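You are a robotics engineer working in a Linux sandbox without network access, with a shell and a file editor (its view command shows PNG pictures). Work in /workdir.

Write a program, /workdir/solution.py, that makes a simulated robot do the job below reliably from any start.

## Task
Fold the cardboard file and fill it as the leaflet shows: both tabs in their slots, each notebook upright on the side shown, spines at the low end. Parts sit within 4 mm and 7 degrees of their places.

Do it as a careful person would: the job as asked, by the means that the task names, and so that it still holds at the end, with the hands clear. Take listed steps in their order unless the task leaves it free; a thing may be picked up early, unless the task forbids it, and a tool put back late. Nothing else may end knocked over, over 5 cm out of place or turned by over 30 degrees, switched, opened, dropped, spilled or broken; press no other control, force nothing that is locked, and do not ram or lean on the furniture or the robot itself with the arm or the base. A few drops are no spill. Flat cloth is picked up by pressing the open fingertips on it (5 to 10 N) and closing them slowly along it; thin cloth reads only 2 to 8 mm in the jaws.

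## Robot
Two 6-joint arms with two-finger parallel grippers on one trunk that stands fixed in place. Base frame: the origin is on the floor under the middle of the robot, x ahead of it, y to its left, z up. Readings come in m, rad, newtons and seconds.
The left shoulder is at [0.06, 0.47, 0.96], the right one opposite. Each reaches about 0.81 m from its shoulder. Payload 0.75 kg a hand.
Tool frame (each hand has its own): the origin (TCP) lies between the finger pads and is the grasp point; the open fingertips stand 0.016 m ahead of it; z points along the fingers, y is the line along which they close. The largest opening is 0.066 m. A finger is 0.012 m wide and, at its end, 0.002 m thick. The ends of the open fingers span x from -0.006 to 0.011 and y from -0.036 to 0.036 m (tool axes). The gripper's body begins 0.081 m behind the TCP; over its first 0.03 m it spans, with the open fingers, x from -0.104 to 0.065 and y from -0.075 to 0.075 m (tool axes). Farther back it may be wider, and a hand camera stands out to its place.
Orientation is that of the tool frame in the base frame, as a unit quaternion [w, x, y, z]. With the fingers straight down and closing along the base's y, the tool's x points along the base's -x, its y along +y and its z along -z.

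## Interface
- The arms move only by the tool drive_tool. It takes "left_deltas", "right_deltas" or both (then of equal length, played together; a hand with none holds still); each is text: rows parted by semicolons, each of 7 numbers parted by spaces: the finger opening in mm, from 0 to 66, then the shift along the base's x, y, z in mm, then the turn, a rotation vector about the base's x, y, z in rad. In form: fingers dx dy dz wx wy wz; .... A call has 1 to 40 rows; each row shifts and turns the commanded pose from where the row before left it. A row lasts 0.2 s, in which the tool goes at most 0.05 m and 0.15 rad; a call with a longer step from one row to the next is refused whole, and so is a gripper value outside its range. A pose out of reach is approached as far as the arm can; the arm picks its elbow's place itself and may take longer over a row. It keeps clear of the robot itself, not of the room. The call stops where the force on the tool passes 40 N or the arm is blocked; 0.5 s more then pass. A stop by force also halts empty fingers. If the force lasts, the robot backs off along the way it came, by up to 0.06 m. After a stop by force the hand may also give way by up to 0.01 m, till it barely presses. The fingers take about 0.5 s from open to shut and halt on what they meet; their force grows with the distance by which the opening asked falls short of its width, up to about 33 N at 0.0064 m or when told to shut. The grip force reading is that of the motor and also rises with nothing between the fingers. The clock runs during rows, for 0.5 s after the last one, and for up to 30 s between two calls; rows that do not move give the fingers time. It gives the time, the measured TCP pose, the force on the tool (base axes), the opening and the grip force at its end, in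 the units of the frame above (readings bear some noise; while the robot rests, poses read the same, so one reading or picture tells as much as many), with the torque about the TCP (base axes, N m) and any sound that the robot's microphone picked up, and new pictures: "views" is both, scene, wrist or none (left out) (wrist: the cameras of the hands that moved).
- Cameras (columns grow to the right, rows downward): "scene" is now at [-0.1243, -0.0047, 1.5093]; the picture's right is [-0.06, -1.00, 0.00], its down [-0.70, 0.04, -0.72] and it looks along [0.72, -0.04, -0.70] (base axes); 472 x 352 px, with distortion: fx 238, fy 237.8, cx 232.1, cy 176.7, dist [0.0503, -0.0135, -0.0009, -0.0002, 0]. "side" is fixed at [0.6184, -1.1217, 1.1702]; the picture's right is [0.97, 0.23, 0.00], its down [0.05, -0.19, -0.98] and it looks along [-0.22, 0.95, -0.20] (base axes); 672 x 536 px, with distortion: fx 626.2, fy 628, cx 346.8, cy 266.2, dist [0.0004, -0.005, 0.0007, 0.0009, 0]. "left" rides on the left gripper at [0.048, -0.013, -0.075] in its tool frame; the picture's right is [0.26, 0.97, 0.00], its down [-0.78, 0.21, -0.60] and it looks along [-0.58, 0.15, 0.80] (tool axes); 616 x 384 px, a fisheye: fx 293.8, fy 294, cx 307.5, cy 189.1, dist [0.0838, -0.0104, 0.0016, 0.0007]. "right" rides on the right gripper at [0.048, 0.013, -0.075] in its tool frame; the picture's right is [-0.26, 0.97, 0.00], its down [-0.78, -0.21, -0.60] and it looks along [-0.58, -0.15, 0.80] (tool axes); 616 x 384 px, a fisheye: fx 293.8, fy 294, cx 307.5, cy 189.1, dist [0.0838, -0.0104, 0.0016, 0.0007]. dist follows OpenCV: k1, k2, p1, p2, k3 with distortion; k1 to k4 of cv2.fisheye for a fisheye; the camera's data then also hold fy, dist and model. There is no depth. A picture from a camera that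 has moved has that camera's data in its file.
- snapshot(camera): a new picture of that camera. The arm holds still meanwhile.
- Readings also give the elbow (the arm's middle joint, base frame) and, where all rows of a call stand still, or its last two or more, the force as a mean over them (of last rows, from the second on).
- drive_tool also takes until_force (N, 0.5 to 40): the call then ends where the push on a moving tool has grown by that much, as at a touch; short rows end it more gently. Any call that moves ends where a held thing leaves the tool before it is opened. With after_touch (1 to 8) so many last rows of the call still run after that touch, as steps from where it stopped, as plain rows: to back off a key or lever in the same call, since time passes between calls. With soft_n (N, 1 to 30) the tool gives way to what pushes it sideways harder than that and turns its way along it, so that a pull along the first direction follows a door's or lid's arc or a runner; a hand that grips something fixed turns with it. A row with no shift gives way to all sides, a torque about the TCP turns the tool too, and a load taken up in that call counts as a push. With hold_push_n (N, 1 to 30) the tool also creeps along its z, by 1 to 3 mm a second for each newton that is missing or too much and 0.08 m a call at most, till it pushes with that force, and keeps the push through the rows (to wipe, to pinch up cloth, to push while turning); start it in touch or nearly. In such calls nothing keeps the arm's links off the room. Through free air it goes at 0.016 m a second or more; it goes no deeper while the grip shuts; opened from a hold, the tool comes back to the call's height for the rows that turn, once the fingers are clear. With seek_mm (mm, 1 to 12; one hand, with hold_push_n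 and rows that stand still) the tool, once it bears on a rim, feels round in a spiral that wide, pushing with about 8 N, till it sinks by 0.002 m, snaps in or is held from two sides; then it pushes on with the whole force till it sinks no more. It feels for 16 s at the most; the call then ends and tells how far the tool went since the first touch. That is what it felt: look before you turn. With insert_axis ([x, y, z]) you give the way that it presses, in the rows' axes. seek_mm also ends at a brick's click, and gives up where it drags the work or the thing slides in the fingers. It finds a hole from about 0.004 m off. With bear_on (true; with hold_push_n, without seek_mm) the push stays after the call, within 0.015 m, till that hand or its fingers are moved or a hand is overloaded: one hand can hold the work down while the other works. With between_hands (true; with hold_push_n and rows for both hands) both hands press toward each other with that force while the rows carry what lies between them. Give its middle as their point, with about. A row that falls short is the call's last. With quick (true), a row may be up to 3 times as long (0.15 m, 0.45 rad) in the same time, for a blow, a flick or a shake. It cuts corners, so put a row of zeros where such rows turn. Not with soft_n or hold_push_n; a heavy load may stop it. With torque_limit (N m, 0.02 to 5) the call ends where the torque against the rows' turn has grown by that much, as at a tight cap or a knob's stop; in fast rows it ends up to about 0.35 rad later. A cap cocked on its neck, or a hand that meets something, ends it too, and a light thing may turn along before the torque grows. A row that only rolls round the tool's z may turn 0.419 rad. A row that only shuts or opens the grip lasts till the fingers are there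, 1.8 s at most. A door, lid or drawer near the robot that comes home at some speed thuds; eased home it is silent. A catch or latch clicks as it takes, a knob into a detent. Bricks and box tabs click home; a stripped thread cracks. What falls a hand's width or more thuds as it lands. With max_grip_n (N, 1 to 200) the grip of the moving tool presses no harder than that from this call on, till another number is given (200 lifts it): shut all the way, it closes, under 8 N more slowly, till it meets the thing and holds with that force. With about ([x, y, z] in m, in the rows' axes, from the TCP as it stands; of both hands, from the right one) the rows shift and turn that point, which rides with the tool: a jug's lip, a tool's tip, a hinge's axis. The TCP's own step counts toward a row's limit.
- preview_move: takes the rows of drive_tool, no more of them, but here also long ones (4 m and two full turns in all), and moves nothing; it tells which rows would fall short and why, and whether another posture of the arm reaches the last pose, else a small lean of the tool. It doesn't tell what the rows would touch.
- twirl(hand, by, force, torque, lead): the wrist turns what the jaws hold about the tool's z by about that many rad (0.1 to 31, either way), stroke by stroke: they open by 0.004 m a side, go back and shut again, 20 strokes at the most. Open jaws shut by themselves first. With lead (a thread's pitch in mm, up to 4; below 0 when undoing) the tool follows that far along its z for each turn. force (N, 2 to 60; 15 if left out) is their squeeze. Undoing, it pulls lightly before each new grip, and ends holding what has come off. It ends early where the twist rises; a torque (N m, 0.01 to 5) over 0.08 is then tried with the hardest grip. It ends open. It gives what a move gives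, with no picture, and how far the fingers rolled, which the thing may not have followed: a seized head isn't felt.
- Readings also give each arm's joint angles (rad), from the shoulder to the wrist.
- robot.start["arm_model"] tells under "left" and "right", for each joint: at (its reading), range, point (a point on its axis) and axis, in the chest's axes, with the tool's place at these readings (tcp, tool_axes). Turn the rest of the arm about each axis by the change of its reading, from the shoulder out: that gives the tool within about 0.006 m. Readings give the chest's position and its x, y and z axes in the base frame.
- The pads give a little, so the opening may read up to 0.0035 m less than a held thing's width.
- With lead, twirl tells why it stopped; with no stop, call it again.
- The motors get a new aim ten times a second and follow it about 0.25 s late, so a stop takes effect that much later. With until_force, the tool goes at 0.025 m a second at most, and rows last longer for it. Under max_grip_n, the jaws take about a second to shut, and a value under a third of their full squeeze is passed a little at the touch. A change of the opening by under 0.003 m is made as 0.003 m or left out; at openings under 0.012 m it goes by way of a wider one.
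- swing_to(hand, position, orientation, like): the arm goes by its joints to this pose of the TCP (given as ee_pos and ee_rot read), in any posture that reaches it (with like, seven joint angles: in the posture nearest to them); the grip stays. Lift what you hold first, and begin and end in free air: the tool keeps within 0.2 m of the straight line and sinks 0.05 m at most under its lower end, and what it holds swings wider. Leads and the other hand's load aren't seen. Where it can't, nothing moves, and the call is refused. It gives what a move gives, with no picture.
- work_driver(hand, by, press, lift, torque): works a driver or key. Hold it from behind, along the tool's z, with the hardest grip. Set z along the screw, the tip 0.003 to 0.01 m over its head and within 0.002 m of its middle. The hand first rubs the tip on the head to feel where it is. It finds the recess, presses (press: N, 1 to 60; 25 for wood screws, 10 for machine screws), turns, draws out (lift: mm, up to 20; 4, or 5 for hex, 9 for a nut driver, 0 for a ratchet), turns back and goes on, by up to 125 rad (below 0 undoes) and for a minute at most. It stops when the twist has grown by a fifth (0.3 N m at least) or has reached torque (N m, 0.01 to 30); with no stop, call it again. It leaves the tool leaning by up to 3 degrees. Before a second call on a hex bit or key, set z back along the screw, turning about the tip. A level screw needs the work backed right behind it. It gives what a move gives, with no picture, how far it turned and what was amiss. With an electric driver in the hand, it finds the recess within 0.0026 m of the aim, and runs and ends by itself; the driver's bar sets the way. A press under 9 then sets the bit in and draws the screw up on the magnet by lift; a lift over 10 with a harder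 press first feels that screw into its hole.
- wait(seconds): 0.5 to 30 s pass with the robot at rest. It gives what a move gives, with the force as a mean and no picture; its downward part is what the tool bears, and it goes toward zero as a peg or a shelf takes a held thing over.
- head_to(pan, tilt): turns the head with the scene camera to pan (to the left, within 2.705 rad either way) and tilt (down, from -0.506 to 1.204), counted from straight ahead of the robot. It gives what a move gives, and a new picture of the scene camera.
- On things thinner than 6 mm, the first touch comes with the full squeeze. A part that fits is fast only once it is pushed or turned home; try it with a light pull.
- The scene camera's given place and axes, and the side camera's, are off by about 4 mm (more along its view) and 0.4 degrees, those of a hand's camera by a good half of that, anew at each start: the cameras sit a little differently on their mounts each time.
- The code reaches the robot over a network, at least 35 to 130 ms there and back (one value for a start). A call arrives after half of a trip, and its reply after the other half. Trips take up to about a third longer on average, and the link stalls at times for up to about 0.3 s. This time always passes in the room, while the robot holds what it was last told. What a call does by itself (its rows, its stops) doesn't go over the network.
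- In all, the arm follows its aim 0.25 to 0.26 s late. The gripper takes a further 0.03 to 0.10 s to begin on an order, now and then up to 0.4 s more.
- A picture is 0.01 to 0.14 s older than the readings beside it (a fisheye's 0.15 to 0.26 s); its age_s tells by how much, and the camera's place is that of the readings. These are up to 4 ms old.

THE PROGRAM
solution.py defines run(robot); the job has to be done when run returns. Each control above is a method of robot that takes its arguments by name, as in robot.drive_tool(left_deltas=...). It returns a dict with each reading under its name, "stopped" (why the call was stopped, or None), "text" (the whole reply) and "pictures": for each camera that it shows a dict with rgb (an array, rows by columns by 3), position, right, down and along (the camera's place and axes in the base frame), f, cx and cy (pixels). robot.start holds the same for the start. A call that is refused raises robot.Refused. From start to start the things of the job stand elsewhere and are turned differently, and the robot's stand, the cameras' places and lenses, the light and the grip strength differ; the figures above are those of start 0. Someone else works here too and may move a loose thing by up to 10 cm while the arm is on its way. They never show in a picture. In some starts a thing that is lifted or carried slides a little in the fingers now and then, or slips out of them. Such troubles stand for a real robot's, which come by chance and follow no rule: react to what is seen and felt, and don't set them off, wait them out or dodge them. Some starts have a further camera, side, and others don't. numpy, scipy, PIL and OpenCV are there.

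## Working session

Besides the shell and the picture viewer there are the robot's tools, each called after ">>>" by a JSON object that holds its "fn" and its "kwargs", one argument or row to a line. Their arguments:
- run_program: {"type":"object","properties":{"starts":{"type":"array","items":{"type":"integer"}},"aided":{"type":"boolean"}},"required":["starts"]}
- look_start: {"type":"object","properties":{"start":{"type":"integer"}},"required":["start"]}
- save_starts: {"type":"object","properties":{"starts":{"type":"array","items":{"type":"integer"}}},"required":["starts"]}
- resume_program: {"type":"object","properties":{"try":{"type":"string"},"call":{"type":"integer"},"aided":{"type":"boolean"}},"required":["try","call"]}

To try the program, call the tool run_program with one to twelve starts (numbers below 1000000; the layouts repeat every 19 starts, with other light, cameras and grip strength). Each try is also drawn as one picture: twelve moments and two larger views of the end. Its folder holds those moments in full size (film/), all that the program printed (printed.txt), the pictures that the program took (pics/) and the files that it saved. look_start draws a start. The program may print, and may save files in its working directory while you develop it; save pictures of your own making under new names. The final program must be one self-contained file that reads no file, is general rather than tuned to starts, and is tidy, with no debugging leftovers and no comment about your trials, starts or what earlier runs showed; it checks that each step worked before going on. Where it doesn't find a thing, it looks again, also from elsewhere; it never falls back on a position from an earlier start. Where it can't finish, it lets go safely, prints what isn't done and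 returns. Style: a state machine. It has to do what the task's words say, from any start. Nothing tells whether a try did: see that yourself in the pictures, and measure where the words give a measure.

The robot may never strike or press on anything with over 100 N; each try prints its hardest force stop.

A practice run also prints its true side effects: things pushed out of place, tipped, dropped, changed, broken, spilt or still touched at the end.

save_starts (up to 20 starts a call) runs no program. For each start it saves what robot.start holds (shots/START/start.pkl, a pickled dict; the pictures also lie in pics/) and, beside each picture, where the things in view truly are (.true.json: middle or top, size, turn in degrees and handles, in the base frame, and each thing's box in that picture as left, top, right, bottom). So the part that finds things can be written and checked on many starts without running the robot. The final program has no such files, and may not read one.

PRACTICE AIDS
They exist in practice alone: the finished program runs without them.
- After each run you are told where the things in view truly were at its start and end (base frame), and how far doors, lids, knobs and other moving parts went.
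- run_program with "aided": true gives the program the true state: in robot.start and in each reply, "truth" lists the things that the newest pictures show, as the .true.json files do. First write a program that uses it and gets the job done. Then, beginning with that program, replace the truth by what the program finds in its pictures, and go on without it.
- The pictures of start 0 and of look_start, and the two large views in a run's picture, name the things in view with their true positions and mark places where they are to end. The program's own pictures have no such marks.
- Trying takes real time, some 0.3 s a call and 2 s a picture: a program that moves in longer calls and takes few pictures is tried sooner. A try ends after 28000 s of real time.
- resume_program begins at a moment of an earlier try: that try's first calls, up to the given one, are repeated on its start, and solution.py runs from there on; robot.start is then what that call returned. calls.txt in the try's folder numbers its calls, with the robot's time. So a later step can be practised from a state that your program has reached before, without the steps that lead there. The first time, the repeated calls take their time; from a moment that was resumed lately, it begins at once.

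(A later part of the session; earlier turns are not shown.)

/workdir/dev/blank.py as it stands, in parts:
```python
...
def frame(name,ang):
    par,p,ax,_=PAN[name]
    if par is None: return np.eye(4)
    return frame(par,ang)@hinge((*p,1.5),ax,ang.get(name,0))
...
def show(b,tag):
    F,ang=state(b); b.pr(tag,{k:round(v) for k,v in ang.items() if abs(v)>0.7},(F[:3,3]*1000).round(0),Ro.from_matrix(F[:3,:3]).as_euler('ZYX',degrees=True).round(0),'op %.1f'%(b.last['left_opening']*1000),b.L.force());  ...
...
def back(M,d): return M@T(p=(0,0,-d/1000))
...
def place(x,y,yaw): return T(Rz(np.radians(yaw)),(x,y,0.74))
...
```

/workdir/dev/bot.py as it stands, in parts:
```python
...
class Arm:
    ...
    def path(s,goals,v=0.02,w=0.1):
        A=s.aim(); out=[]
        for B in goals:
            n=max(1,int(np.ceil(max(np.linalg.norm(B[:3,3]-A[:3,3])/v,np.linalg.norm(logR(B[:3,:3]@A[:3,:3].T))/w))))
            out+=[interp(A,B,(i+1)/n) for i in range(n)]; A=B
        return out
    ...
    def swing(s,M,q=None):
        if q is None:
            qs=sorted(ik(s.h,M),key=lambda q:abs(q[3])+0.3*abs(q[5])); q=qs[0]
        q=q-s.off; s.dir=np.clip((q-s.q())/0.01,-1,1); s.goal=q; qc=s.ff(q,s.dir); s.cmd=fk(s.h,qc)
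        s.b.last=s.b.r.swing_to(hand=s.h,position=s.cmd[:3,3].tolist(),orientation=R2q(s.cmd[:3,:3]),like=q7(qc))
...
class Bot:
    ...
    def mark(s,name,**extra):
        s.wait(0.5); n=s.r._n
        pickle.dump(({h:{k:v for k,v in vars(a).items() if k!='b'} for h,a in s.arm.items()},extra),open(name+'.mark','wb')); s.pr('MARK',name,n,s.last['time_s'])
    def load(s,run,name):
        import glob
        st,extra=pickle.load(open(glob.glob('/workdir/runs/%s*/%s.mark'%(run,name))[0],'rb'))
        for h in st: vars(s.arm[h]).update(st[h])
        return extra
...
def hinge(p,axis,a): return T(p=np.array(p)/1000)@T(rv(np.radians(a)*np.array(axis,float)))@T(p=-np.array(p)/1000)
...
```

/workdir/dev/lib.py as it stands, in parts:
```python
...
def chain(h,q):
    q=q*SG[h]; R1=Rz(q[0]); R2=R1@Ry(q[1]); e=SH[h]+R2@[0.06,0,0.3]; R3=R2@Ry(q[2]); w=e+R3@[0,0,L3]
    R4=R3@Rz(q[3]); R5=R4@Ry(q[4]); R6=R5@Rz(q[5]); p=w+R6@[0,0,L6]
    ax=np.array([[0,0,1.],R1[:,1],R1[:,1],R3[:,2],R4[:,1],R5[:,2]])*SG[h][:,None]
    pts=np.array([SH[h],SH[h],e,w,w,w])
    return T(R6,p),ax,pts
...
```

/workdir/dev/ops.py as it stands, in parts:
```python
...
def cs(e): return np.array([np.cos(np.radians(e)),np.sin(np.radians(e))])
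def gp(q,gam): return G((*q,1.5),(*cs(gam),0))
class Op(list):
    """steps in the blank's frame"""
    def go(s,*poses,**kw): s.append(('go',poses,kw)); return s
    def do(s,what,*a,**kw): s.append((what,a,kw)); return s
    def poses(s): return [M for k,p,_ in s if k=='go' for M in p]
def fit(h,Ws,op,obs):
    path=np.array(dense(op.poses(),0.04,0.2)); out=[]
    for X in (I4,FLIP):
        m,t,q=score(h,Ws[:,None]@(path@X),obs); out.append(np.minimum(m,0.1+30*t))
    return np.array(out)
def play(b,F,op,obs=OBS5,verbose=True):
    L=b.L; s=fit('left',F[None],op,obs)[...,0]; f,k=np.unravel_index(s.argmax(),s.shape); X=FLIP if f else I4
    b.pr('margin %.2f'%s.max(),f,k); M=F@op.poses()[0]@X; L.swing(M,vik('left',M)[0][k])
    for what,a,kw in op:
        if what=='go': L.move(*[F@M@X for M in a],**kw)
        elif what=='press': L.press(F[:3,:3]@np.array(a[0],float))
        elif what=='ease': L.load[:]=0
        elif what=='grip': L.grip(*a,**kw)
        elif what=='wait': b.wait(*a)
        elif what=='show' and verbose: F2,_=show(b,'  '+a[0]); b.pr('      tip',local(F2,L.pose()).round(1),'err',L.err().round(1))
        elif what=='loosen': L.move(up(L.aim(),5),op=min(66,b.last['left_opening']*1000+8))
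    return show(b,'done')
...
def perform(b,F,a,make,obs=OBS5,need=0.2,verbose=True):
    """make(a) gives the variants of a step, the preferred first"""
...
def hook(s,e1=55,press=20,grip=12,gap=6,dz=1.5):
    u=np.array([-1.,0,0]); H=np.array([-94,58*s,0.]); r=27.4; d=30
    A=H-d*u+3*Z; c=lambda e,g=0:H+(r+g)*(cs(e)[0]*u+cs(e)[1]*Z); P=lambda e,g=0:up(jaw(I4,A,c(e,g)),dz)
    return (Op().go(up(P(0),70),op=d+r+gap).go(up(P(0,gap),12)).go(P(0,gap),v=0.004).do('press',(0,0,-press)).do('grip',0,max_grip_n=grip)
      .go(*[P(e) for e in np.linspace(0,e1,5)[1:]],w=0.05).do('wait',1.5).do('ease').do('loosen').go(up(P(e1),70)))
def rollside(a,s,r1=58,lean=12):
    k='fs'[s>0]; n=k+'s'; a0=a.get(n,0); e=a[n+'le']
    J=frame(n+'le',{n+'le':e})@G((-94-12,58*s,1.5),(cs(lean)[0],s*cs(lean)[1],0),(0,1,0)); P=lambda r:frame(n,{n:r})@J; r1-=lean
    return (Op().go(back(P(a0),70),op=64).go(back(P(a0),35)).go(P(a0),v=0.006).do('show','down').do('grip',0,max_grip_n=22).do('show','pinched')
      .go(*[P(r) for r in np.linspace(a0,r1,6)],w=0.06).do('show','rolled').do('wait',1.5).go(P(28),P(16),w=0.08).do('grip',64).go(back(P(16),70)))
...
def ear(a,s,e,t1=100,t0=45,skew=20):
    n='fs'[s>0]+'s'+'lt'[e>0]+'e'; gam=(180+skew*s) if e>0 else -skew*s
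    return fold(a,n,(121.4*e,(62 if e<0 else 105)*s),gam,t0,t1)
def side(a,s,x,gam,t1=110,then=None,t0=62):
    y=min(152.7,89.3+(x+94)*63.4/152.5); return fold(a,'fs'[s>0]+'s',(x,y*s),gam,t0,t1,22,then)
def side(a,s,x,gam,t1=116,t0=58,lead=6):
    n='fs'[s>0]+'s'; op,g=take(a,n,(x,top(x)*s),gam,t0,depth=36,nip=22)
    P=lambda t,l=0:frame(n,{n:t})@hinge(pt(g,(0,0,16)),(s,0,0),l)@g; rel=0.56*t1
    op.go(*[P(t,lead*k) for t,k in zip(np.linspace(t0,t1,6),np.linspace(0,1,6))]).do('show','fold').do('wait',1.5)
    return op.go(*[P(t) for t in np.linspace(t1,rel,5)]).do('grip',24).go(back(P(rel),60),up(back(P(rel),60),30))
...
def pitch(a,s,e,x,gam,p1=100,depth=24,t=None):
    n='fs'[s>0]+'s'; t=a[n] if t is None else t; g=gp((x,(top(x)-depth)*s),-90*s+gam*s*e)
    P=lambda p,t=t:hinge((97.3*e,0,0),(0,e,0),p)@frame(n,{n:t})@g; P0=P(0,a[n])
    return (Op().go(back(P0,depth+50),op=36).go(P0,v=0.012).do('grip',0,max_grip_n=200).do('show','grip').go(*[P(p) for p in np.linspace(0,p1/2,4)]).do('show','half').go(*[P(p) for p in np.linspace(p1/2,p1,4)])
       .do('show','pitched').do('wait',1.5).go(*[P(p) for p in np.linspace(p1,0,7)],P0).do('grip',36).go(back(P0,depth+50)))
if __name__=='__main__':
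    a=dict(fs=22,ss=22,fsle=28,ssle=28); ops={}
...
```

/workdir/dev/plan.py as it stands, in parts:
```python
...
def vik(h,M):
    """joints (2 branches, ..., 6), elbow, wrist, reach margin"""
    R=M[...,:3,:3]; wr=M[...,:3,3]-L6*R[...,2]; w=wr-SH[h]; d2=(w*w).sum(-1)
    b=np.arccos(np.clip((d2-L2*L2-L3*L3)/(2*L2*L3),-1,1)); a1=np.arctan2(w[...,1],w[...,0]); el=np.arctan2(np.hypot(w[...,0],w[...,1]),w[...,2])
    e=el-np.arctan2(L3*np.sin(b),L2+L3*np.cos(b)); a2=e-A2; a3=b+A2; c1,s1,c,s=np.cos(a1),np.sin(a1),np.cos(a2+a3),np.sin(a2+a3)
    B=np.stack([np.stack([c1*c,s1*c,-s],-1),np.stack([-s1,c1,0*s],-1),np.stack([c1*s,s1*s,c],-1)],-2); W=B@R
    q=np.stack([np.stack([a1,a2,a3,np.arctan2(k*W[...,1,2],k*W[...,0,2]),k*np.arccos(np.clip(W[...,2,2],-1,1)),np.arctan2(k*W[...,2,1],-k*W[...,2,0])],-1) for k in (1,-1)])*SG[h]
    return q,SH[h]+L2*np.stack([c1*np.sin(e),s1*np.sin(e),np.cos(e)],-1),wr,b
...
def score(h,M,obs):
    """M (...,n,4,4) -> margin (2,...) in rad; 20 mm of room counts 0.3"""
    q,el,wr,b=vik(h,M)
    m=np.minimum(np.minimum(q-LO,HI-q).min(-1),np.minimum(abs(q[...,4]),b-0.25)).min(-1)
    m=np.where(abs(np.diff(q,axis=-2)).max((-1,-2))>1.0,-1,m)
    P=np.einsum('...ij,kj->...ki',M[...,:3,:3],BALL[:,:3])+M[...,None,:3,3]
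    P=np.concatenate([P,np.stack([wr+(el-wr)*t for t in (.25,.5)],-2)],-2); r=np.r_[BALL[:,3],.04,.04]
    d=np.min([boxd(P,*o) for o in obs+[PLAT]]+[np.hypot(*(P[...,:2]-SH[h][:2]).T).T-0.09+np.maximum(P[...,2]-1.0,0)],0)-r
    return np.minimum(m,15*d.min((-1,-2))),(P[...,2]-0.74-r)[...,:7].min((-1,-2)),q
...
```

```bash
cd /workdir; python3 - <<'E'
s=open('/workdir/dev/ops.py').read()
s=s.replace("M=F@op.poses()[0]@X; L.swing(M,vik('left',M)[0][k])","M=F@op.poses()[0]@X; transit(L,vik('left',M)[0][k])")
s=s.replace("def play(","""def raised(h,q,z=1.2):
    w=chain(h,q)[2][3]-SH[h]; r=np.clip(np.hypot(*w[:2]),0.25,0.45); dz=max(z-0.96,w[2]); b=np.arccos((r*r+dz*dz-L2*L2-L3*L3)/(2*L2*L3))
    a2=np.arctan2(r,dz)-np.arctan2(L3*np.sin(b),L2+L3*np.cos(b))-A2; p=q.copy(); p[1:3]=a2,b+A2
    p[4]=np.clip(q[4]+np.cos(q[3])*(q[1]+q[2]-p[1]-p[2]),LO[4]+.15,HI[4]-.15); return p
def transit(A,q):
    for p in (raised(A.h,A.goal+A.off),raised(A.h,q),q): A.swing(fk(A.h,p),p)
def play(""",1)
s=s.replace("def rollside(a,s,r1=58,lean=12):","def rollside(a,s,r1=58,lean=12,skew=15):").replace("J=frame(n+'le',{n+'le':e})@G((-94-12,58*s,1.5),(cs(lean)[0],s*cs(lean)[1],0),(0,1,0))","J=frame(n+'le',{n+'le':e})@hinge((-112,0,1.5),(0,1,0),-skew)@G((-94-12,58*s,1.5),(cs(lean)[0],s*cs(lean)[1],0),(0,1,0))")
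s=s.replace("def side(a,s,x,gam,t1=116","def side(a,s,x,gam,t1=104").replace("rel=0.56*t1","rel=54")
s=s.replace("if __name__","""def xz(e,x,z,pitch,y=(0,1,0)):
    \"\"\"tool with its tip at (e*x,0,z); pitch 90 is straight down, less leans out over the end\"\"\"
    zz=np.array([-e*cs(pitch)[0],0,-cs(pitch)[1]]); return G((e*x,0,z),zz,y if y is not None else (zz[2],0,-zz[0]))
def chainxz(e,h1,h2,h3,s):
    L=120.9 if e>0 else 58.1; return np.array([97.2,1.5])+L*cs(h1)+6.9*cs(h1+h2)+s*cs(h1+h2+h3)
def curl(a,e,lean=118,end=250):
    n='lt'[e>0]; h=[a.get(n+k,0) for k in ('ow','wt','iw')]; s=98 if e>0 else 40; p0=sum(h)
    def P(h,pitch): x,z=chainxz(e,*h,s)-6*cs(pitch); return xz(e,x,z,pitch)
    op=Op().go(back(P(h,p0),70),op=66).go(P(h,p0),v=0.01).do('grip',0,max_grip_n=16).do('show','pinched')
    h1=np.array([92,(lean-92)/2,(lean-92)/2]); op.go(*[P(h+(h1-h)*t,p0+(lean-p0)*t) for t in (.25,.5,.75,1)]).do('show','bent')
    mid=lambda d:(92,(d-92)*0.6,(d-92)*0.4)
    for d0,d1 in ((lean,180),(180,220),(220,end)): op.go(*[P(mid(d),lean) for d in np.linspace(d0,d1,4)[1:]],v=0.012).do('show','curl %d'%d1)
    op.do('wait',1.5).go(*[P(mid(d),lean) for d in (220,190,170)],v=0.012).do('show','back').do('grip',66)
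    return op.go(back(P(mid(170),lean),60),up(back(P(mid(170),lean),60),40))
if __name__""",1)
open('/workdir/dev/ops.py','w').write(s)
E
cat > solution.py <<'E'
import sys; sys.path.insert(0,'/workdir/dev')
from ops import *
def run(robot):
    b=Bot(robot,OFF5); L,R=b.L,b.R
    b.load('045','rolled'); F,a=show(b,'begin'); s=1
    tall=lambda s:lambda a:[ear(a,s,1,140,t0,k) for t0 in (45,55) for k in (20,0,-20,40)]
    F,a=perform(b,F,a,tall(-1),verbose=False)
    F,a=perform(b,F,a,lambda a:[hook(s,65)]); F,a=perform(b,F,a,lambda a:[ear(a,s,-1,140,48,k) for k in (0,15,-15)],verbose=False)
    if a['ssle']<60: return
    F,a=perform(b,F,a,lambda a:[rollside(a,s)])
    if a['ss']<12: return
    F,a=perform(b,F,a,tall(1),verbose=False)
    b.mark('ears')
    for s in (1,-1):
        F,a=perform(b,F,a,lambda a:[side(a,s,x,-90*s+g*s,104,t0) for t0 in (55,65) for x,g in ((45,20),(70,0),(45,0),(45,40),(70,-20))],verbose=False)
        if a['fs'[s>0]+'s']<45: return
    b.mark('sides')
    F,a=perform(b,F,a,lambda a:[pitch(a,s,-1,x,g,105,t=80) for x,g in ((0,20),(70,45)) for s in (-1,1)])
    F,a=perform(b,F,a,lambda a:[pitch(a,s,1,66,g,105,t=80) for s in (-1,1) for g in (55,65)])
    b.mark('walls')
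    F,a=perform(b,F,a,lambda a:[curl(a,1)],need=0.06)
    b.mark('curled')
E
```

```text
(no output)
```

>>> {"fn": "resume_program", "kwargs": {
  "try": "045_start5",
  "call": 55,
  "aided": true
}}

```text
start 5: the program ran to its end; ended at 182 s after 62 calls; force stops 0; side effects: none; picture: runs/049_start5/film.png
truly, at the start (base frame, m): cardboard file middle [0.419, 0.108, 0.741], turned -96.0 degrees; orange notebook middle [0.377, -0.295, 0.842], turned -5.0 degrees; green notebook middle [0.371, -0.367, 0.855], turned -5.0 degrees; cardboard file first side middle [0.337, 0.104, 0.741], turned to -0.0 degrees (shut 90.0, open 0.0); cardboard file first side tall ear middle [0.319, 0.01, 0.741], turned to 0.0 degrees (shut 90.0, open 0.0); cardboard file tall outer wall middle [0.403, -0.049, 0.741], turned to 0.0 degrees (shut 90.0, open 0.0); notebook rack middle [0.374, -0.331, 0.775], turned -95.0 degrees; cardboard file second side middle [0.499, 0.088, 0.741], turned to -0.0 degrees (shut 90.0, open 0.0); cardboard file first side low ear middle [0.372, 0.22, 0.741], turned to 0.0 degrees (shut 90.0, open 0.0); cardboard file second side tall ear middle [0.498, -0.008, 0.741], turned to 0.0 degrees (shut 90.0, open 0.0); cardboard file tall wall top middle [0.397, -0.113, 0.741], turned to -0.0 degrees (shut 90.0, open 0.0); cardboard file low outer wall middle [0.432, 0.234, 0.741], turned to 0.0 degrees (shut 90.0, open 0.0); cardboard file tall inner wall middle [0.391, -0.175, 0.741], turned to -0.0 degrees (shut 90.0, open 0.0); cardboard file second side low ear middle [0.488, 0.209, 0.741], turned to 0.0 degrees (shut 90.0, open 0.0); cardboard file low wall top middle [0.435, 0.266, 0.741], turned to -0.0 degrees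 (shut 90.0, open 0.0); cardboard file low inner wall middle [0.438, 0.297, 0.741], turned to -0.0 degrees (shut 90.0, open 0.0)
truly, at the end (base frame, m): cardboard file middle [0.385, 0.268, 0.741], turned -101.0 degrees; orange notebook middle [0.377, -0.295, 0.842], turned -5.0 degrees; green notebook middle [0.371, -0.367, 0.855], turned -5.0 degrees; cardboard file low wall top middle [0.416, 0.423, 0.742], turned to 0.9 degrees (shut 90.0, open 0.0); cardboard file low outer wall middle [0.41, 0.392, 0.742], turned to 0.0 degrees (shut 90.0, open 0.0); cardboard file low inner wall middle [0.423, 0.454, 0.743], turned to 1.0 degrees (shut 90.0, open 0.0); cardboard file first side low ear middle [0.352, 0.375, 0.761], turned to 70.2 degrees (shut 90.0, open 0.0); cardboard file second side low ear middle [0.462, 0.351, 0.754], turned to 77.1 degrees (shut 90.0, open 0.0); cardboard file first side middle [0.305, 0.272, 0.756], turned to 16.9 degrees (shut 90.0, open 0.0); cardboard file second side middle [0.463, 0.24, 0.742], turned to 0.0 degrees (shut 90.0, open 0.0); cardboard file first side tall ear middle [0.285, 0.188, 0.771], turned to 75.5 degrees (shut 90.0, open 0.0); notebook rack middle [0.374, -0.331, 0.775], turned -95.0 degrees; cardboard file second side tall ear middle [0.453, 0.145, 0.742], turned to 0.0 degrees (shut 90.0, open 0.0); cardboard file tall outer wall middle [0.355, 0.113, 0.741], turned to -0.0 degrees (shut 90.0, open 0.0); cardboard file tall wall top middle [0.342, 0.05, 0.742], turned to 0.0 degrees (shut 90.0, open 0.0); blue cloth middle [0.8, 0.4, 0.761], its own corners [[0.834, 0.499, 0.741], [0.773, 0.404, 0.741], [0.747, 0.272, 0.741], [0.898, 0.445, 0.744]], 24% lying open
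truly, parts that move: cardboard file first side turns from 90 (shut) to 0 (open) degrees: -0 at the start, -0 to 44.2 on the way, 16.9 at the end; cardboard file first side tall ear turns from 90 (shut) to 0 (open) degrees: 0 at the start, 0 to 134.7 on the way, 75.5 at the end; cardboard file tall outer wall turns from 90 (shut) to 0 (open) degrees: 0 at the start, -1.8 to 0.8 on the way, -0 at the end; cardboard file second side turns from 90 (shut) to 0 (open) degrees: -0 at the start, -0.1 to 0.4 on the way, 0 at the end; cardboard file first side low ear turns from 90 (shut) to 0 (open) degrees: 0 at the start, 0 to 134.8 on the way, 70.2 at the end; cardboard file second side tall ear turns from 90 (shut) to 0 (open) degrees: 0 at the start, 0 to 0 on the way, 0 at the end; cardboard file tall wall top turns from 90 (shut) to 0 (open) degrees: -0 at the start, -0.3 to 0.4 on the way, 0 at the end; cardboard file low outer wall turns from 90 (shut) to 0 (open) degrees: 0 at the start, 0 to 1.8 on the way, 0 at the end
```

```bash
cd /workdir; dev/o | sed "s/'//g"; grep wait $(ls -d runs/* | tail -1)/calls.txt | tail -9
```

```text
/workdir/runs/049_start5
begin {fsle: 70, low: 1, lwt: 1, liw: 1, fs: 17} [388. 294. 740.] [-95.  -0.   0.] op 63.9 [ 3.1 -0.8 -2.9]
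variant 1
margin 0.30 0 0
done {fsle: 70, lwt: 1, liw: 1, fs: 17, fste: 76} [391. 295. 740.] [-95.  -0.  -0.] op 19.7 [-1.   1.3 -3.5]
variant 0
margin 0.58 0 0
done {fsle: 70, lwt: 1, liw: 1, ssle: 28, fs: 17, fste: 76} [389. 287. 740.] [-95.   0.  -0.] op 44.9 [-2.2  1.1 -3.9]
variant 0
margin 0.36 1 0
done {fsle: 70, lwt: 1, liw: 1, ssle: 77, fs: 17, fste: 76} [390. 289. 740.] [-95.   0.   0.] op 19.7 [-1.7 -0.8 -3.6]
variant 0
margin 0.32 0 1
  down {fsle: 70, lwt: 1, liw: 1, ssle: 77, fs: 17, fste: 76} [390. 289. 740.] [-95.   0.   0.] op 63.9 [-5.7  0.6  3.4]
      tip [-94.9  59.2  14.1] err [ 1.3 -0.4  0.3  0.1  0.   0.1]
  pinched {fsle: 70, lwt: 1, liw: 1, ssle: 77, fs: 17, fste: 76} [386. 268. 740.] [-101.    0.    0.] op 0.0 [-4.   0.7  2.2]
      tip [-122.1   49.4   13.3] err [ 2.8 -0.8 -0.4  0.  -0.3  0.1]
  rolled {fsle: 70, lwt: 1, liw: 1, ssle: 77, fs: 17, fste: 76} [386. 268. 740.] [-101.    0.    0.] op 0.0 [ 3.1 -0.7  2.2]
      tip [-121.4   29.1   29.6] err [-0.4  1.1  0.6  0.1  0.   0.1]
done {fsle: 70, lwt: 1, liw: 1, ssle: 77, fs: 17, fste: 76} [385. 268. 740.] [-101.    0.    0.] op 63.9 [ 5.   0.8 -3.5]
10 12.7 s wait
19 30.2 s wait
36 52.3 s wait
50 71.7 s wait
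55 77.1 s wait
68 101.2 s wait
82 126.9 s wait
97 151.1 s wait
113 176.7 s wait
```

```bash
cd /workdir; tail -3 runs/049*/calls.txt; python3 - <<'E'
s=open('/workdir/dev/ops.py').read()
s=s.replace("if __name__","""def rollface(a,s,e1=130,r1=52,skew=0,y=58):
    n='fs'[s>0]+'s'; k=n+'le'; e=a[k]; a0=a.get(n,0); g=gp((-98,y*s),-skew*s); P=lambda e,r:frame(k,{k:e,n:r})@g
    return (Op().go(back(P(e,a0),70),op=30).go(P(e,a0),v=0.01).do('grip',0,max_grip_n=200).do('show','grip').go(*[P(t,a0) for t in np.linspace(e,e1,4)]).do('show','bent')
      .go(*[P(e1,r) for r in np.linspace(a0,r1,6)],w=0.06).do('show','rolled').do('wait',1.5).go(P(e1,r1*0.7),P(e1,r1*0.45),w=0.08).go(P((e1+76)/2,r1*0.4),P(76,r1*0.4)).do('show','back').do('grip',30).go(back(P(76,r1*0.4),70)))
if __name__""",1)
open('/workdir/dev/ops.py','w').write(s)
E
cd dev; cat > t1.py <<'E'
from ops import *
a=dict(fsle=75,ssle=75)
ops={}
for s in (-1,1):
  for e in (130,120,50):
    for k in (0,25,-25): ops['s%d e%d %d'%(s,e,k)]=rollface(a,s,e,52,k)
xs=np.arange(.30,.53,.04); ys=np.arange(.12,.43,.075); ts=range(-130,-19,20)
for k,op in ops.items():
    Ws=np.array([place(x,y,t) for t in ts for y in ys for x in xs]); s=fit('left',Ws,op,[]).max((0,1)).reshape(len(ts),len(ys),len(xs))
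    print('%-13s'%k,' | '.join(' '.join(''.join('#' if v>.22 else '+' if v>0.08 else '.' for v in row) for row in blk) for blk in s))
E
python3 t1.py
```

```text
115 180.1 s drive_tool
116 181.4 s drive_tool
117 181.5 s snapshot
s-1 e130 0    ...... ...... ...... ...... ...... | ...... ...... ...... ...... ...... | ...... ...... ...... ...... ...... | ...... ..++.. ...... ...... ...... | ...... ...+.. ...++. ....++ ...... | ...+.. ...#+. ...+++ ....++ ....++
s-1 e130 25   ....++ ...... ...... ...... ...... | ...... ...... ...... ...... ...... | ...++. ...... ...... ...... ...... | ...#+. ....#+ ....+. ...... ...... | ...++. ...+#+ ....## ....## ....++ | ...... ...++. ...+## ...+## ...++#
s-1 e130 -25  ...... ...... ...... ...... ...... | ...... ...... ...... ...... ...... | ...... ...... ...... ...... ...... | ...... ...... ...... ...... ...... | ...... ...... ...... ...... ...... | ...... ...... ...... ...... ......
s-1 e120 0    ...... ...... ...... ...... ...... | ...... ...... ...... ...... ...... | ...... ...... ...... ...... ...... | ..+... ..++.. ...... ...... ...... | ...+.. ...++. ...+#+ ....++ ...... | ...#+. ...##+ ...+++ ....+# ....+#
s-1 e120 25   ....+. .....+ ...... ...... ...... | ....+. .....+ ...... ...... ...... | ...++. ...... ...... ...... ...... | ...##. ....## ....++ ...... ...... | ...##+ ...+## ....## ....## ....++ | ...+.. ...+#+ ...+## ...+## ...++#
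s-1 e120 -25  ...... ...... ...... ...... ...... | ...... ...... ...... ...... ...... | ...... ...... ...... ...... ...... | ...... ...... ...... ...... ...... | ...... ...... ...... ...... ...... | ...... ...... ...... ...... ......
s-1 e50 0     ...... +..... +++... ##+... ##+... | ##+... +++... +++... #+++.. ###+.. | ..###+ ..###+ ..+++. ..++.. ..++.. | ...+++ ...### ...### ...### ...+++ | ...... ...... .....+ ....## ....## | ...... ...... ...... ...... ......
s-1 e50 25    ###+.. ####+. ####+. ####+. ####+. | ..++++ .##### .##### .##### .####+ | ...... ...... ..++++ ..+### ..#### | ...... ...... ...... ...... ...+++ | ...... ...... ...... ...... ...... | ....+. ....++ ....+. ...... ......
s-1 e50 -25   ...... ...... ...... ...... ...... | ...... ...... ...... ...... ...... | ...... ...... ...... ...... ...... | ...... ...... ...... ...... ...... | ...... ...... ...... ...... ...... | ...... ...... ...... ...... ......
s1 e130 0     .#++.. .###+. ..###. ....#+ .....+ | .#+... .+##+. ..###+ ...### ...+## | .++... ...++. ...+#+ ...+## ...+## | ##++.. .++++. ....++ .....# ....+# | ++++.. ++##+. ..++++ .....+ .....+ | ...... ..+++. ..++#+ ...+## ....++
s1 e130 25    ...... #+.... ##+... ###... ###... | ...... #+.... ##++.. ###+.. ###+.. | +..... #++... ###+.. ###+.. ####+. | #+.... ##+... ###+.. ####+. ####+. | ##+... ###+.. ####+. ####+. ####+. | .###+. .+##+. .+###+ .####+ .####+
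s1 e130 -25   ...... ...... ...... ...... ...... | ...... ...... ...... ...... ...... | ...... ...... ...... ...... ...... | ...... ...... ...... ...... ...... | ...... ...... ...... ...... ...... | ...... ...... ...... ...... ......
s1 e120 0     ###+.. .###+. ...##. ....++ ...... | .##+.. ..###+ ...### ...### ....## | .+++.. ...+#+ ....## ...+## ....## | ####+. .+++++ ....++ .....# .....# | +##++. ++###+ ..+++# .....+ .....+ | ..++.. ..++++ ..++## ...+## ....++
s1 e120 25    +..... #+.... ##+... ###... ##.... | +..... ##+... ###+.. ###+.. ###+.. | #+.... ##+... ###+.. ####+. ####+. | ##+... ###+.. ####+. ####+. ####+. | ###+.. ####+. #####+ #####+ #####+ | .####+ .+###+ .+#### .##### .#####
s1 e120 -25   ...... ...... ...... ...... ...... | ...... ...... ...... ...... ...... | ...... ...... ...... ...... ...... | ...... ...... ...... ...... ...... | ...... ...... ...... ...... ...... | ...... ...... ...... ...... ......
s1 e50 0      ##+... ###+.. ###+.. ###+.. ###+.. | +###+. ####+. #####. ####+. ####+. | ...### ..++## +++### +##### ###### | ...... .....+ .....+ ..+++# ..+### | ...... ...... ...... ...... ...... | ...... ...... ...... ...... ......
s1 e50 25     ...... +..... #+.... #+.... #+.... | #+.... ##+... ##+... ##+... ##+... | ####.. ####+. ####+. ####+. ###+.. | .####+ ###### +##### ###### #####+ | ..+++. ..#+++ ..#### ..#### .##### | ...... ....+. ...+++ ...##+ ...###
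s1 e50 -25    ...... ...... ...... ...... ...... | ...... ...... ...... ...... ...... | ...... ...... ...... ...... ...... | ...... ...... ...... ...... ...... | ...... ...... ...... ...... ...... | ...... ...... ...... ...... ......
```

```bash
cd /workdir; python3 - <<'E'
s=open('/workdir/dev/ops.py').read()
i=s.index('def rollface'); j=s.index('if __name__')
s=s[:i]+'''def rollface(a,s,e1=38,r1=58,skew=25,y=56):
    n='fs'[s>0]+'s'; k=n+'le'; e=a[k]; a0=a.get(n,0); g=gp((-100,y*s),-skew*s); P=lambda e,r:frame(k,{k:e,n:r})@g
    return (Op().go(back(P(e,a0),70),op=30).go(P(e,a0),v=0.01).do('grip',0,max_grip_n=200).do('show','grip').go(P(62,a0+3),P(50,a0+10),P(e1,25),w=0.06).do('show','bent')
      .go(P(e1,35),P(e1,45),w=0.06).do('show','45').go(P(e1,r1),w=0.06).do('show','rolled').do('wait',1.5).go(P(e1,45),P(e1,35),P(55,22),P(76,20),w=0.08).do('show','back').do('grip',30).go(back(P(76,20),70)))
'''+s[j:]
open('/workdir/dev/ops.py','w').write(s)
E
cat > solution.py <<'E'
import sys; sys.path.insert(0,'/workdir/dev')
from ops import *
def run(robot):
    b=Bot(robot,OFF5); L,R=b.L,b.R
    F,a=show(b,'begin'); s=1
    F,a=perform(b,F,a,lambda a:[rollface(a,s,skew=k) for k in (25,10)])
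    b.mark('rolled')
E
```

```text
(no output)
```

>>> {"fn": "resume_program", "kwargs": {
  "try": "049_start5",
  "call": 117,
  "aided": true
}}

```text
start 5: the program ran to its end; ended at 209 s after 21 calls; force stops 0; side effects: none; picture: runs/050_start5/film.png
truly, at the start (base frame, m): cardboard file middle [0.419, 0.108, 0.741], turned -96.0 degrees; orange notebook middle [0.377, -0.295, 0.842], turned -5.0 degrees; green notebook middle [0.371, -0.367, 0.855], turned -5.0 degrees; cardboard file first side middle [0.337, 0.104, 0.741], turned to -0.0 degrees (shut 90.0, open 0.0); cardboard file first side tall ear middle [0.319, 0.01, 0.741], turned to 0.0 degrees (shut 90.0, open 0.0); cardboard file tall outer wall middle [0.403, -0.049, 0.741], turned to 0.0 degrees (shut 90.0, open 0.0); notebook rack middle [0.374, -0.331, 0.775], turned -95.0 degrees; cardboard file second side middle [0.499, 0.088, 0.741], turned to -0.0 degrees (shut 90.0, open 0.0); cardboard file first side low ear middle [0.372, 0.22, 0.741], turned to 0.0 degrees (shut 90.0, open 0.0); cardboard file second side tall ear middle [0.498, -0.008, 0.741], turned to 0.0 degrees (shut 90.0, open 0.0); cardboard file tall wall top middle [0.397, -0.113, 0.741], turned to -0.0 degrees (shut 90.0, open 0.0); cardboard file low outer wall middle [0.432, 0.234, 0.741], turned to 0.0 degrees (shut 90.0, open 0.0); cardboard file tall inner wall middle [0.391, -0.175, 0.741], turned to -0.0 degrees (shut 90.0, open 0.0); cardboard file second side low ear middle [0.488, 0.209, 0.741], turned to 0.0 degrees (shut 90.0, open 0.0); cardboard file low wall top middle [0.435, 0.266, 0.741], turned to -0.0 degrees (shut 90.0, open 0.0); cardboard file low inner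 wall middle [0.438, 0.297, 0.741], turned to -0.0 degrees (shut 90.0, open 0.0)
truly, at the end (base frame, m): cardboard file middle [0.379, 0.263, 0.741], turned -103.0 degrees; orange notebook middle [0.377, -0.295, 0.842], turned -5.0 degrees; green notebook middle [0.371, -0.367, 0.855], turned -5.0 degrees; cardboard file second side low ear middle [0.451, 0.347, 0.764], turned to 75.8 degrees (shut 90.0, open 0.0); cardboard file low outer wall middle [0.407, 0.387, 0.742], turned to 0.6 degrees (shut 90.0, open 0.0); cardboard file low wall top middle [0.415, 0.418, 0.742], turned to 0.9 degrees (shut 90.0, open 0.0); cardboard file low inner wall middle [0.422, 0.449, 0.744], turned to 1.0 degrees (shut 90.0, open 0.0); cardboard file first side low ear middle [0.349, 0.371, 0.761], turned to 70.2 degrees (shut 90.0, open 0.0); cardboard file second side middle [0.452, 0.235, 0.761], turned to 23.3 degrees (shut 90.0, open 0.0); cardboard file first side middle [0.299, 0.27, 0.756], turned to 16.9 degrees (shut 90.0, open 0.0); cardboard file second side tall ear middle [0.438, 0.14, 0.765], turned to 0.0 degrees (shut 90.0, open 0.0); cardboard file first side tall ear middle [0.276, 0.187, 0.771], turned to 75.5 degrees (shut 90.0, open 0.0); notebook rack middle [0.374, -0.331, 0.775], turned -95.0 degrees; cardboard file tall outer wall middle [0.343, 0.109, 0.741], turned to 0.0 degrees (shut 90.0, open 0.0); blue cloth middle [0.8, 0.4, 0.761], its own corners [[0.834, 0.499, 0.741], [0.773, 0.404, 0.741], [0.747, 0.272, 0.741], [0.898, 0.445, 0.744]], 24% lying open; cardboard file tall wall top middle [0.329, 0.047, 0.742], turned to 0.0 degrees (shut 90.0, open 0.0)
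truly, parts that move: cardboard file first side turns from 90 (shut) to 0 (open) degrees: -0 at the start, -0 to 16.9 on the way, 16.9 at the end; cardboard file first side tall ear turns from 90 (shut) to 0 (open) degrees: 0 at the start, 0 to 134.7 on the way, 75.5 at the end; cardboard file tall outer wall turns from 90 (shut) to 0 (open) degrees: 0 at the start, -1.8 to 0.8 on the way, 0 at the end; cardboard file second side turns from 90 (shut) to 0 (open) degrees: -0 at the start, -0.1 to 53 on the way, 23.3 at the end; cardboard file first side low ear turns from 90 (shut) to 0 (open) degrees: 0 at the start, 0 to 70.2 on the way, 70.2 at the end; cardboard file second side tall ear turns from 90 (shut) to 0 (open) degrees: 0 at the start, 0 to 0 on the way, 0 at the end; cardboard file tall wall top turns from 90 (shut) to 0 (open) degrees: -0 at the start, -0.3 to 0.4 on the way, 0 at the end; cardboard file low outer wall turns from 90 (shut) to 0 (open) degrees: 0 at the start, 0 to 1.8 on the way, 0.6 at the end
```

```bash
cd /workdir; dev/o | sed "s/'//g"; grep wait $(ls -d runs/* | tail -1)/calls.txt | tail -2
```

```text
/workdir/runs/050_start5
begin {lwt: 1, liw: 1, fsle: 70, ssle: 77, fs: 17, fste: 76} [383. 264. 740.] [-102.    0.    0.] op 63.9 [ 5.6 -0.5 -4.2]
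variant 0
margin 0.37 1 0
  grip {lwt: 1, liw: 1, fsle: 70, ssle: 77, fs: 17, fste: 76} [383. 264. 740.] [-102.   -0.    0.] op 1.7 [8.  0.4 7.5]
      tip [-94.4  56.    6. ] err [-0.3 -0.8 -1.1 -0.2  0.1 -0. ]
  bent {lwt: 1, liw: 1, fsle: 70, ssle: 39, fs: 17, ss: 20, fste: 76} [385. 266. 742.] [-101.    0.    3.] op 2.0 [8.1 0.6 0.6]
      tip [-95.6  54.4  13.3] err [ 1.3 -0.4  3.1  0.2  0.4  0.7]
  45 {lwt: 1, liw: 1, fsle: 70, ssle: 39, fs: 17, ss: 40, fste: 76} [386. 266. 742.] [-101.    0.    3.] op 2.0 [ 7.7 -0.6 -0.4]
      tip [-95.2  50.3  20.4] err [ 2.8 -0.8  3.3 -0.   0.4  1.1]
  rolled {lwt: 1, liw: 1, fsle: 70, ssle: 38, fs: 17, ss: 53, fste: 76} [383. 267. 741.] [-101.   -0.    2.] op 2.0 [ 6.8 -0.8  0. ]
      tip [-94.6  47.2  24.3] err [ 2.8 -0.9  2.8 -0.1  0.4  0.7]
  back {lwt: 1, liw: 1, fsle: 70, ssle: 77, fs: 17, ss: 24, fste: 76} [380. 267. 743.] [-102.    0.   -5.] op 1.7 [ 4.5 -1.7 -2.6]
      tip [-93.7  53.6  15.8] err [-0.6  0.4 -1.7  0.1  0.3  0.1]
done {lwt: 1, liw: 1, fsle: 70, ssle: 76, fs: 17, ss: 23, fste: 76} [379. 263. 740.] [-103.   -0.    0.] op 29.9 [-1.6 -0.8 -4.7]
MARK rolled 22 208.6
132 201.3 s wait
138 208.6 s wait
```

```bash
cd /workdir; python3 - <<'E'
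s=open('/workdir/dev/ops.py').read()
i=s.index('def rollface'); j=s.index('if __name__')
s=s[:i]+'''def rollface(a,s,e1=38,r1=103,skew=40,y=53):
    n='fs'[s>0]+'s'; k=n+'le'; e=a[k]; a0=a.get(n,0); g=gp((-102,y*s),-skew*s); P=lambda e,r:frame(k,{k:e,n:r})@g; r0=max(a0,25)
    return (Op().go(back(P(e,a0),70),op=30).go(P(e,a0),v=0.01).do('grip',0,max_grip_n=200).do('show','grip').go(*[P(e+(e1-e)*t,a0+(r0-a0)*t*t) for t in (.33,.67,1)],w=0.08)
      .go(*[P(e1,r) for r in np.linspace(r0,r1,6)],w=0.08).do('show','rolled').do('wait',1.5).go(*[P(e1+(76-e1)*t,r1+(54-r1)*t) for t in (.25,.5,.75,1)]).do('show','back').do('grip',30).go(back(P(76,54),70)))
def tallear(a,s,skew=80,t1=138):
    n='fs'[s>0]+'s'; k=n+'te'; g=gp((111,116*s),180+skew*s); P=lambda e:frame(k,{**a,k:e})@g; e=a.get(k,0)
    return (Op().go(back(P(e),70),op=30).go(P(e),v=0.01).do('grip',0,max_grip_n=200).do('show','grip').go(*[P(t) for t in np.linspace(e,t1,8)],w=0.14).do('show','fold').do('wait',1.5)
      .go(*[P(t) for t in np.linspace(t1,76,4)],w=0.14).do('grip',20).go(back(P(76),70)))
'''+s[j:]
open('/workdir/dev/ops.py','w').write(s)
E
cd dev; cat > t1.py <<'E'
from ops import *
a=dict(fsle=75,ssle=75)
ops={}
for s in (-1,1):
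    for k in (30,40,50): ops['roll s%d %d'%(s,k)]=rollface(a,s,skew=k)
    for k in (80,60): ops['tall s%d %d'%(s,k)]=tallear(dict(fs=54,ss=54),s,k)
for e in (-1,1):
    for l in (118,105): ops['curl %d %d'%(e,l)]=curl(dict(low=58,tow=58),e,l)
xs=np.arange(.30,.53,.04); ys=np.arange(.12,.43,.075); ts=range(-130,-19,20)
for k,op in ops.items():
    Ws=np.array([place(x,y,t) for t in ts for y in ys for x in xs]); s=fit('left',Ws,op,[]).max((0,1)).reshape(len(ts),len(ys),len(xs))
    print('%-13s'%k,' | '.join(' '.join(''.join('#' if v>.22 else '+' if v>0.08 else '.' for v in row) for row in blk) for blk in s))
E
python3 t1.py
```

```text
roll s-1 30   ...... ...... ...... ...... ...... | ...... ...... ...... ...... ...... | ...... ...... ...... ...... ...... | ...... ...... ...... ...... ...... | ...... ...... ...... ...... ...... | ...... ...... ...... ...... ......
roll s-1 40   ...... ...... ...... ...... ...... | ...... ...... ...... ...... ...... | ...... ...... ....+. ...... ...... | ...... ...... ...... .....+ .....+ | ...... ...... ...... ...... ...... | ...... ...... ...... ...... ......
roll s-1 50   .+.... .++... .++... +##... ###... | ...... ...+.. ...#+. ..+#+. ..#+.. | ...... ...... ...... .....+ ....++ | ...... ...... ...... ...... ...... | ...... ...... ...... ...... ...... | ...... ...... ...... ...... ......
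tall s-1 80   ..++## ...++# ..++++ ...+.. .....+ | ..+### ..+### ..++++ .....+ ...+++ | .++### .++### .++### .++### .+++++ | +..... +##### +##### +##### +##### | ...... #+.... ###+#. ###### ###### | ...... ...... ##.... ####+. ######
tall s-1 60   ....## ....## ....## ....## .....# | ....## ....## ....## ....## ....## | ...... ..+### ..+### ..+### ..+### | ...... ...... .###+. .+++## .++### | ...... ...... +..... ###+.. #++##+ | ...... ...... ...... +..... ###...
roll s1 30    ...... ...... ...... ...... ...... | ...... ...... ...... ...... ...... | ...... ...... ...... ...... ...... | ...... ...... ...... ...... ...... | ...... ...... ...... ...... ...... | ...... ...... ...... ...... ......
roll s1 40    ...... ...... ...... .+.... ++.... | ...... ...... ...... ...... ...... | ...... ...... ...... ...... ...... | ...... ...... ...... ...... ...... | ...... ...... ...... ...... ...... | ...... ...... ...... ...... ......
roll s1 50    ...... ...... ...... +..... +..... | ...... ...... +..... +..... #..... | ...... ...... ...... +..... ++.... | ...... ...... ...... ...... ...... | ...... ...... ...... ...... ...... | ...... ...... ...... ...... ......
tall s1 80    ...... ...... +..... ##+... ####+. | ...... ...... ...... #+.... ##+... | ...... ...... ...... +..... #+.... | ...... ...... +..... #..... #+.... | ...... +..... #..... ##.... #+.... | #+.... ##.... ##+... ###... ##+...
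tall s1 60    ...... ...... ...... ##+... #####. | ...... ...... ...... +..... ##+... | ...... ...... ...... ...... +..... | ...... ...... ...... ...... ...... | ...... ...... ...... ...... ...... | ...... ...... +..... +..... +.....
curl -1 118   ####.. ####.. ####.. ####.. ###+.. | #####. ###### ###### ###### #####. | ####.. ###### ###### ###### ###### | ###+.. +####+ .##### +##### ###### | ...+.. ..+##. ..+### ..+### .+#### | ###+.. .##... ...... ....## ...+##
curl -1 105   ####.. ####.. ####.. ####.. ###+.. | ###### ###### ###### ###### #####. | #####+ ###### ###### ###### ###### | #####. +##### .##### +##### ###### | ...++. ..+### ..+### ..+### .+#### | #####. .##+.. .....+ ....## ...+##
curl 1 118    ...... .+.... ###### ###### ###### | ...... ...... ...... ####+. ###### | ...... ...... ...... ...... ##++.. | ...... ...... ...... ...... ...... | ...... ...... ...... ...... ...... | ...... ...... ...... ...... ......
curl 1 105    ...... .+.... ###### ###### ###### | ...... ...... ...... ####+. ###### | ...... ...... ...... ...... ##++.. | ...... ...... ...... ...... ...... | ...... ...... ...... ...... ...... | ...... ...... ...... ...... ......
```

```bash
cd /workdir; sed -i 's/m=np.minimum(np.minimum(q-LO,HI-q).min(-1),/m=np.minimum(0.1+np.minimum(q-LO,HI-q).min(-1),/' dev/plan.py
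cat > solution.py <<'E'
import sys; sys.path.insert(0,'/workdir/dev')
from ops import *
def run(robot):
    b=Bot(robot,OFF5); L,R=b.L,b.R
    F,a=show(b,'begin')
    tall=lambda s:lambda a:[ear(a,s,1,138,t0,k) for t0 in (45,55) for k in (20,0,-20,40)]
    F,a=perform(b,F,a,tall(1),verbose=False)
    for s in (1,-1):
        F,a=perform(b,F,a,lambda a:[side(a,s,x,-90*s+g*s,104,t0) for t0 in (55,65) for x,g in ((45,20),(70,0),(45,0),(45,40),(70,-20))],verbose=False)
        if a['fs'[s>0]+'s']<45: return
    b.mark('sides')
    F,a=perform(b,F,a,lambda a:[pitch(a,s,-1,x,g,105,t=80) for x,g in ((0,20),(70,45)) for s in (-1,1)])
    F,a=perform(b,F,a,lambda a:[pitch(a,s,1,66,g,105,t=80) for s in (-1,1) for g in (55,65)])
    b.mark('walls')
    F,a=perform(b,F,a,lambda a:[curl(a,1)])
    b.mark('curled')
E
```

```text
(no output)
```

>>> {"fn": "resume_program", "kwargs": {
  "try": "050_start5",
  "call": 138,
  "aided": true
}}

```text
start 5: the program ran to its end; ended at 434 s after 139 calls; force stops 1, the hardest at 40 N; side effects: none; picture: runs/051_start5/film.png
truly, at the start (base frame, m): cardboard file middle [0.419, 0.108, 0.741], turned -96.0 degrees; orange notebook middle [0.377, -0.295, 0.842], turned -5.0 degrees; green notebook middle [0.371, -0.367, 0.855], turned -5.0 degrees; cardboard file first side middle [0.337, 0.104, 0.741], turned to -0.0 degrees (shut 90.0, open 0.0); cardboard file first side tall ear middle [0.319, 0.01, 0.741], turned to 0.0 degrees (shut 90.0, open 0.0); cardboard file tall outer wall middle [0.403, -0.049, 0.741], turned to 0.0 degrees (shut 90.0, open 0.0); notebook rack middle [0.374, -0.331, 0.775], turned -95.0 degrees; cardboard file second side middle [0.499, 0.088, 0.741], turned to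 -0.0 degrees (shut 90.0, open 0.0); cardboard file first side low ear middle [0.372, 0.22, 0.741], turned to 0.0 degrees (shut 90.0, open 0.0); cardboard file second side tall ear middle [0.498, -0.008, 0.741], turned to 0.0 degrees (shut 90.0, open 0.0); cardboard file tall wall top middle [0.397, -0.113, 0.741], turned to -0.0 degrees (shut 90.0, open 0.0); cardboard file low outer wall middle [0.432, 0.234, 0.741], turned to 0.0 degrees (shut 90.0, open 0.0); cardboard file tall inner wall middle [0.391, -0.175, 0.741], turned to -0.0 degrees (shut 90.0, open 0.0); cardboard file second side low ear middle [0.488, 0.209, 0.741], turned to 0.0 degrees (shut 90.0, open 0.0); cardboard file low wall top middle [0.435, 0.266, 0.741], turned to -0.0 degrees (shut 90.0, open 0.0); cardboard file low inner wall middle [0.438, 0.297, 0.741], turned to -0.0 degrees (shut 90.0, open 0.0)
truly, at the end (base frame, m): cardboard file middle [0.434, 0.3, 0.741], turned -130.0 degrees; orange notebook middle [0.377, -0.295, 0.842], turned -5.0 degrees; green notebook middle [0.371, -0.367, 0.855], turned -5.0 degrees; cardboard file tall inner wall middle [0.378, 0.233, 0.877], turned to 1.4 degrees (shut 90.0, open 0.0); cardboard file tall wall top middle [0.341, 0.189, 0.853], turned to 90.4 degrees (shut 90.0, open 0.0); cardboard file first side middle [0.378, 0.332, 0.779], turned to 49.1 degrees (shut 90.0, open 0.0); cardboard file low inner wall middle [0.542, 0.427, 0.804], turned to 0.3 degrees (shut 90.0, open 0.0); cardboard file first side low ear middle [0.467, 0.4, 0.77], turned to 74.4 degrees (shut 90.0, open 0.0); cardboard file low wall top middle [0.527, 0.409, 0.783], turned to -0.1 degrees (shut 90.0, open 0.0); cardboard file second side low ear middle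 [0.536, 0.341, 0.764], turned to 74.9 degrees (shut 90.0, open 0.0); cardboard file second side middle [0.486, 0.241, 0.762], turned to 24.7 degrees (shut 90.0, open 0.0); cardboard file first side tall ear middle [0.326, 0.264, 0.794], turned to 76.0 degrees (shut 90.0, open 0.0); cardboard file low outer wall middle [0.511, 0.391, 0.761], turned to 41.8 degrees (shut 90.0, open 0.0); cardboard file tall outer wall middle [0.355, 0.206, 0.797], turned to 65.4 degrees (shut 90.0, open 0.0); cardboard file second side tall ear middle [0.429, 0.165, 0.77], turned to 21.2 degrees (shut 90.0, open 0.0); notebook rack middle [0.374, -0.331, 0.775], turned -95.0 degrees
truly, parts that move: cardboard file first side turns from 90 (shut) to 0 (open) degrees: -0 at the start, -0 to 95.6 on the way, 49.1 at the end; cardboard file first side tall ear turns from 90 (shut) to 0 (open) degrees: 0 at the start, 0 to 93.9 on the way, 76 at the end; cardboard file tall outer wall turns from 90 (shut) to 0 (open) degrees: 0 at the start, -1.3 to 92.9 on the way, 65.4 at the end; cardboard file second side turns from 90 (shut) to 0 (open) degrees: -0 at the start, -0 to 95.6 on the way, 24.7 at the end; cardboard file first side low ear turns from 90 (shut) to 0 (open) degrees: 0 at the start, 0 to 107.9 on the way, 74.4 at the end; cardboard file second side tall ear turns from 90 (shut) to 0 (open) degrees: 0 at the start, -0.2 to 48.4 on the way, 21.2 at the end; cardboard file tall wall top turns from 90 (shut) to 0 (open) degrees: -0 at the start, -0.4 to 151.2 on the way, 90.4 at the end; cardboard file low outer wall turns from 90 (shut) to 0 (open) degrees: 0 at the start, -3.4 to 94.4 on the way, 41.8 at the end
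```

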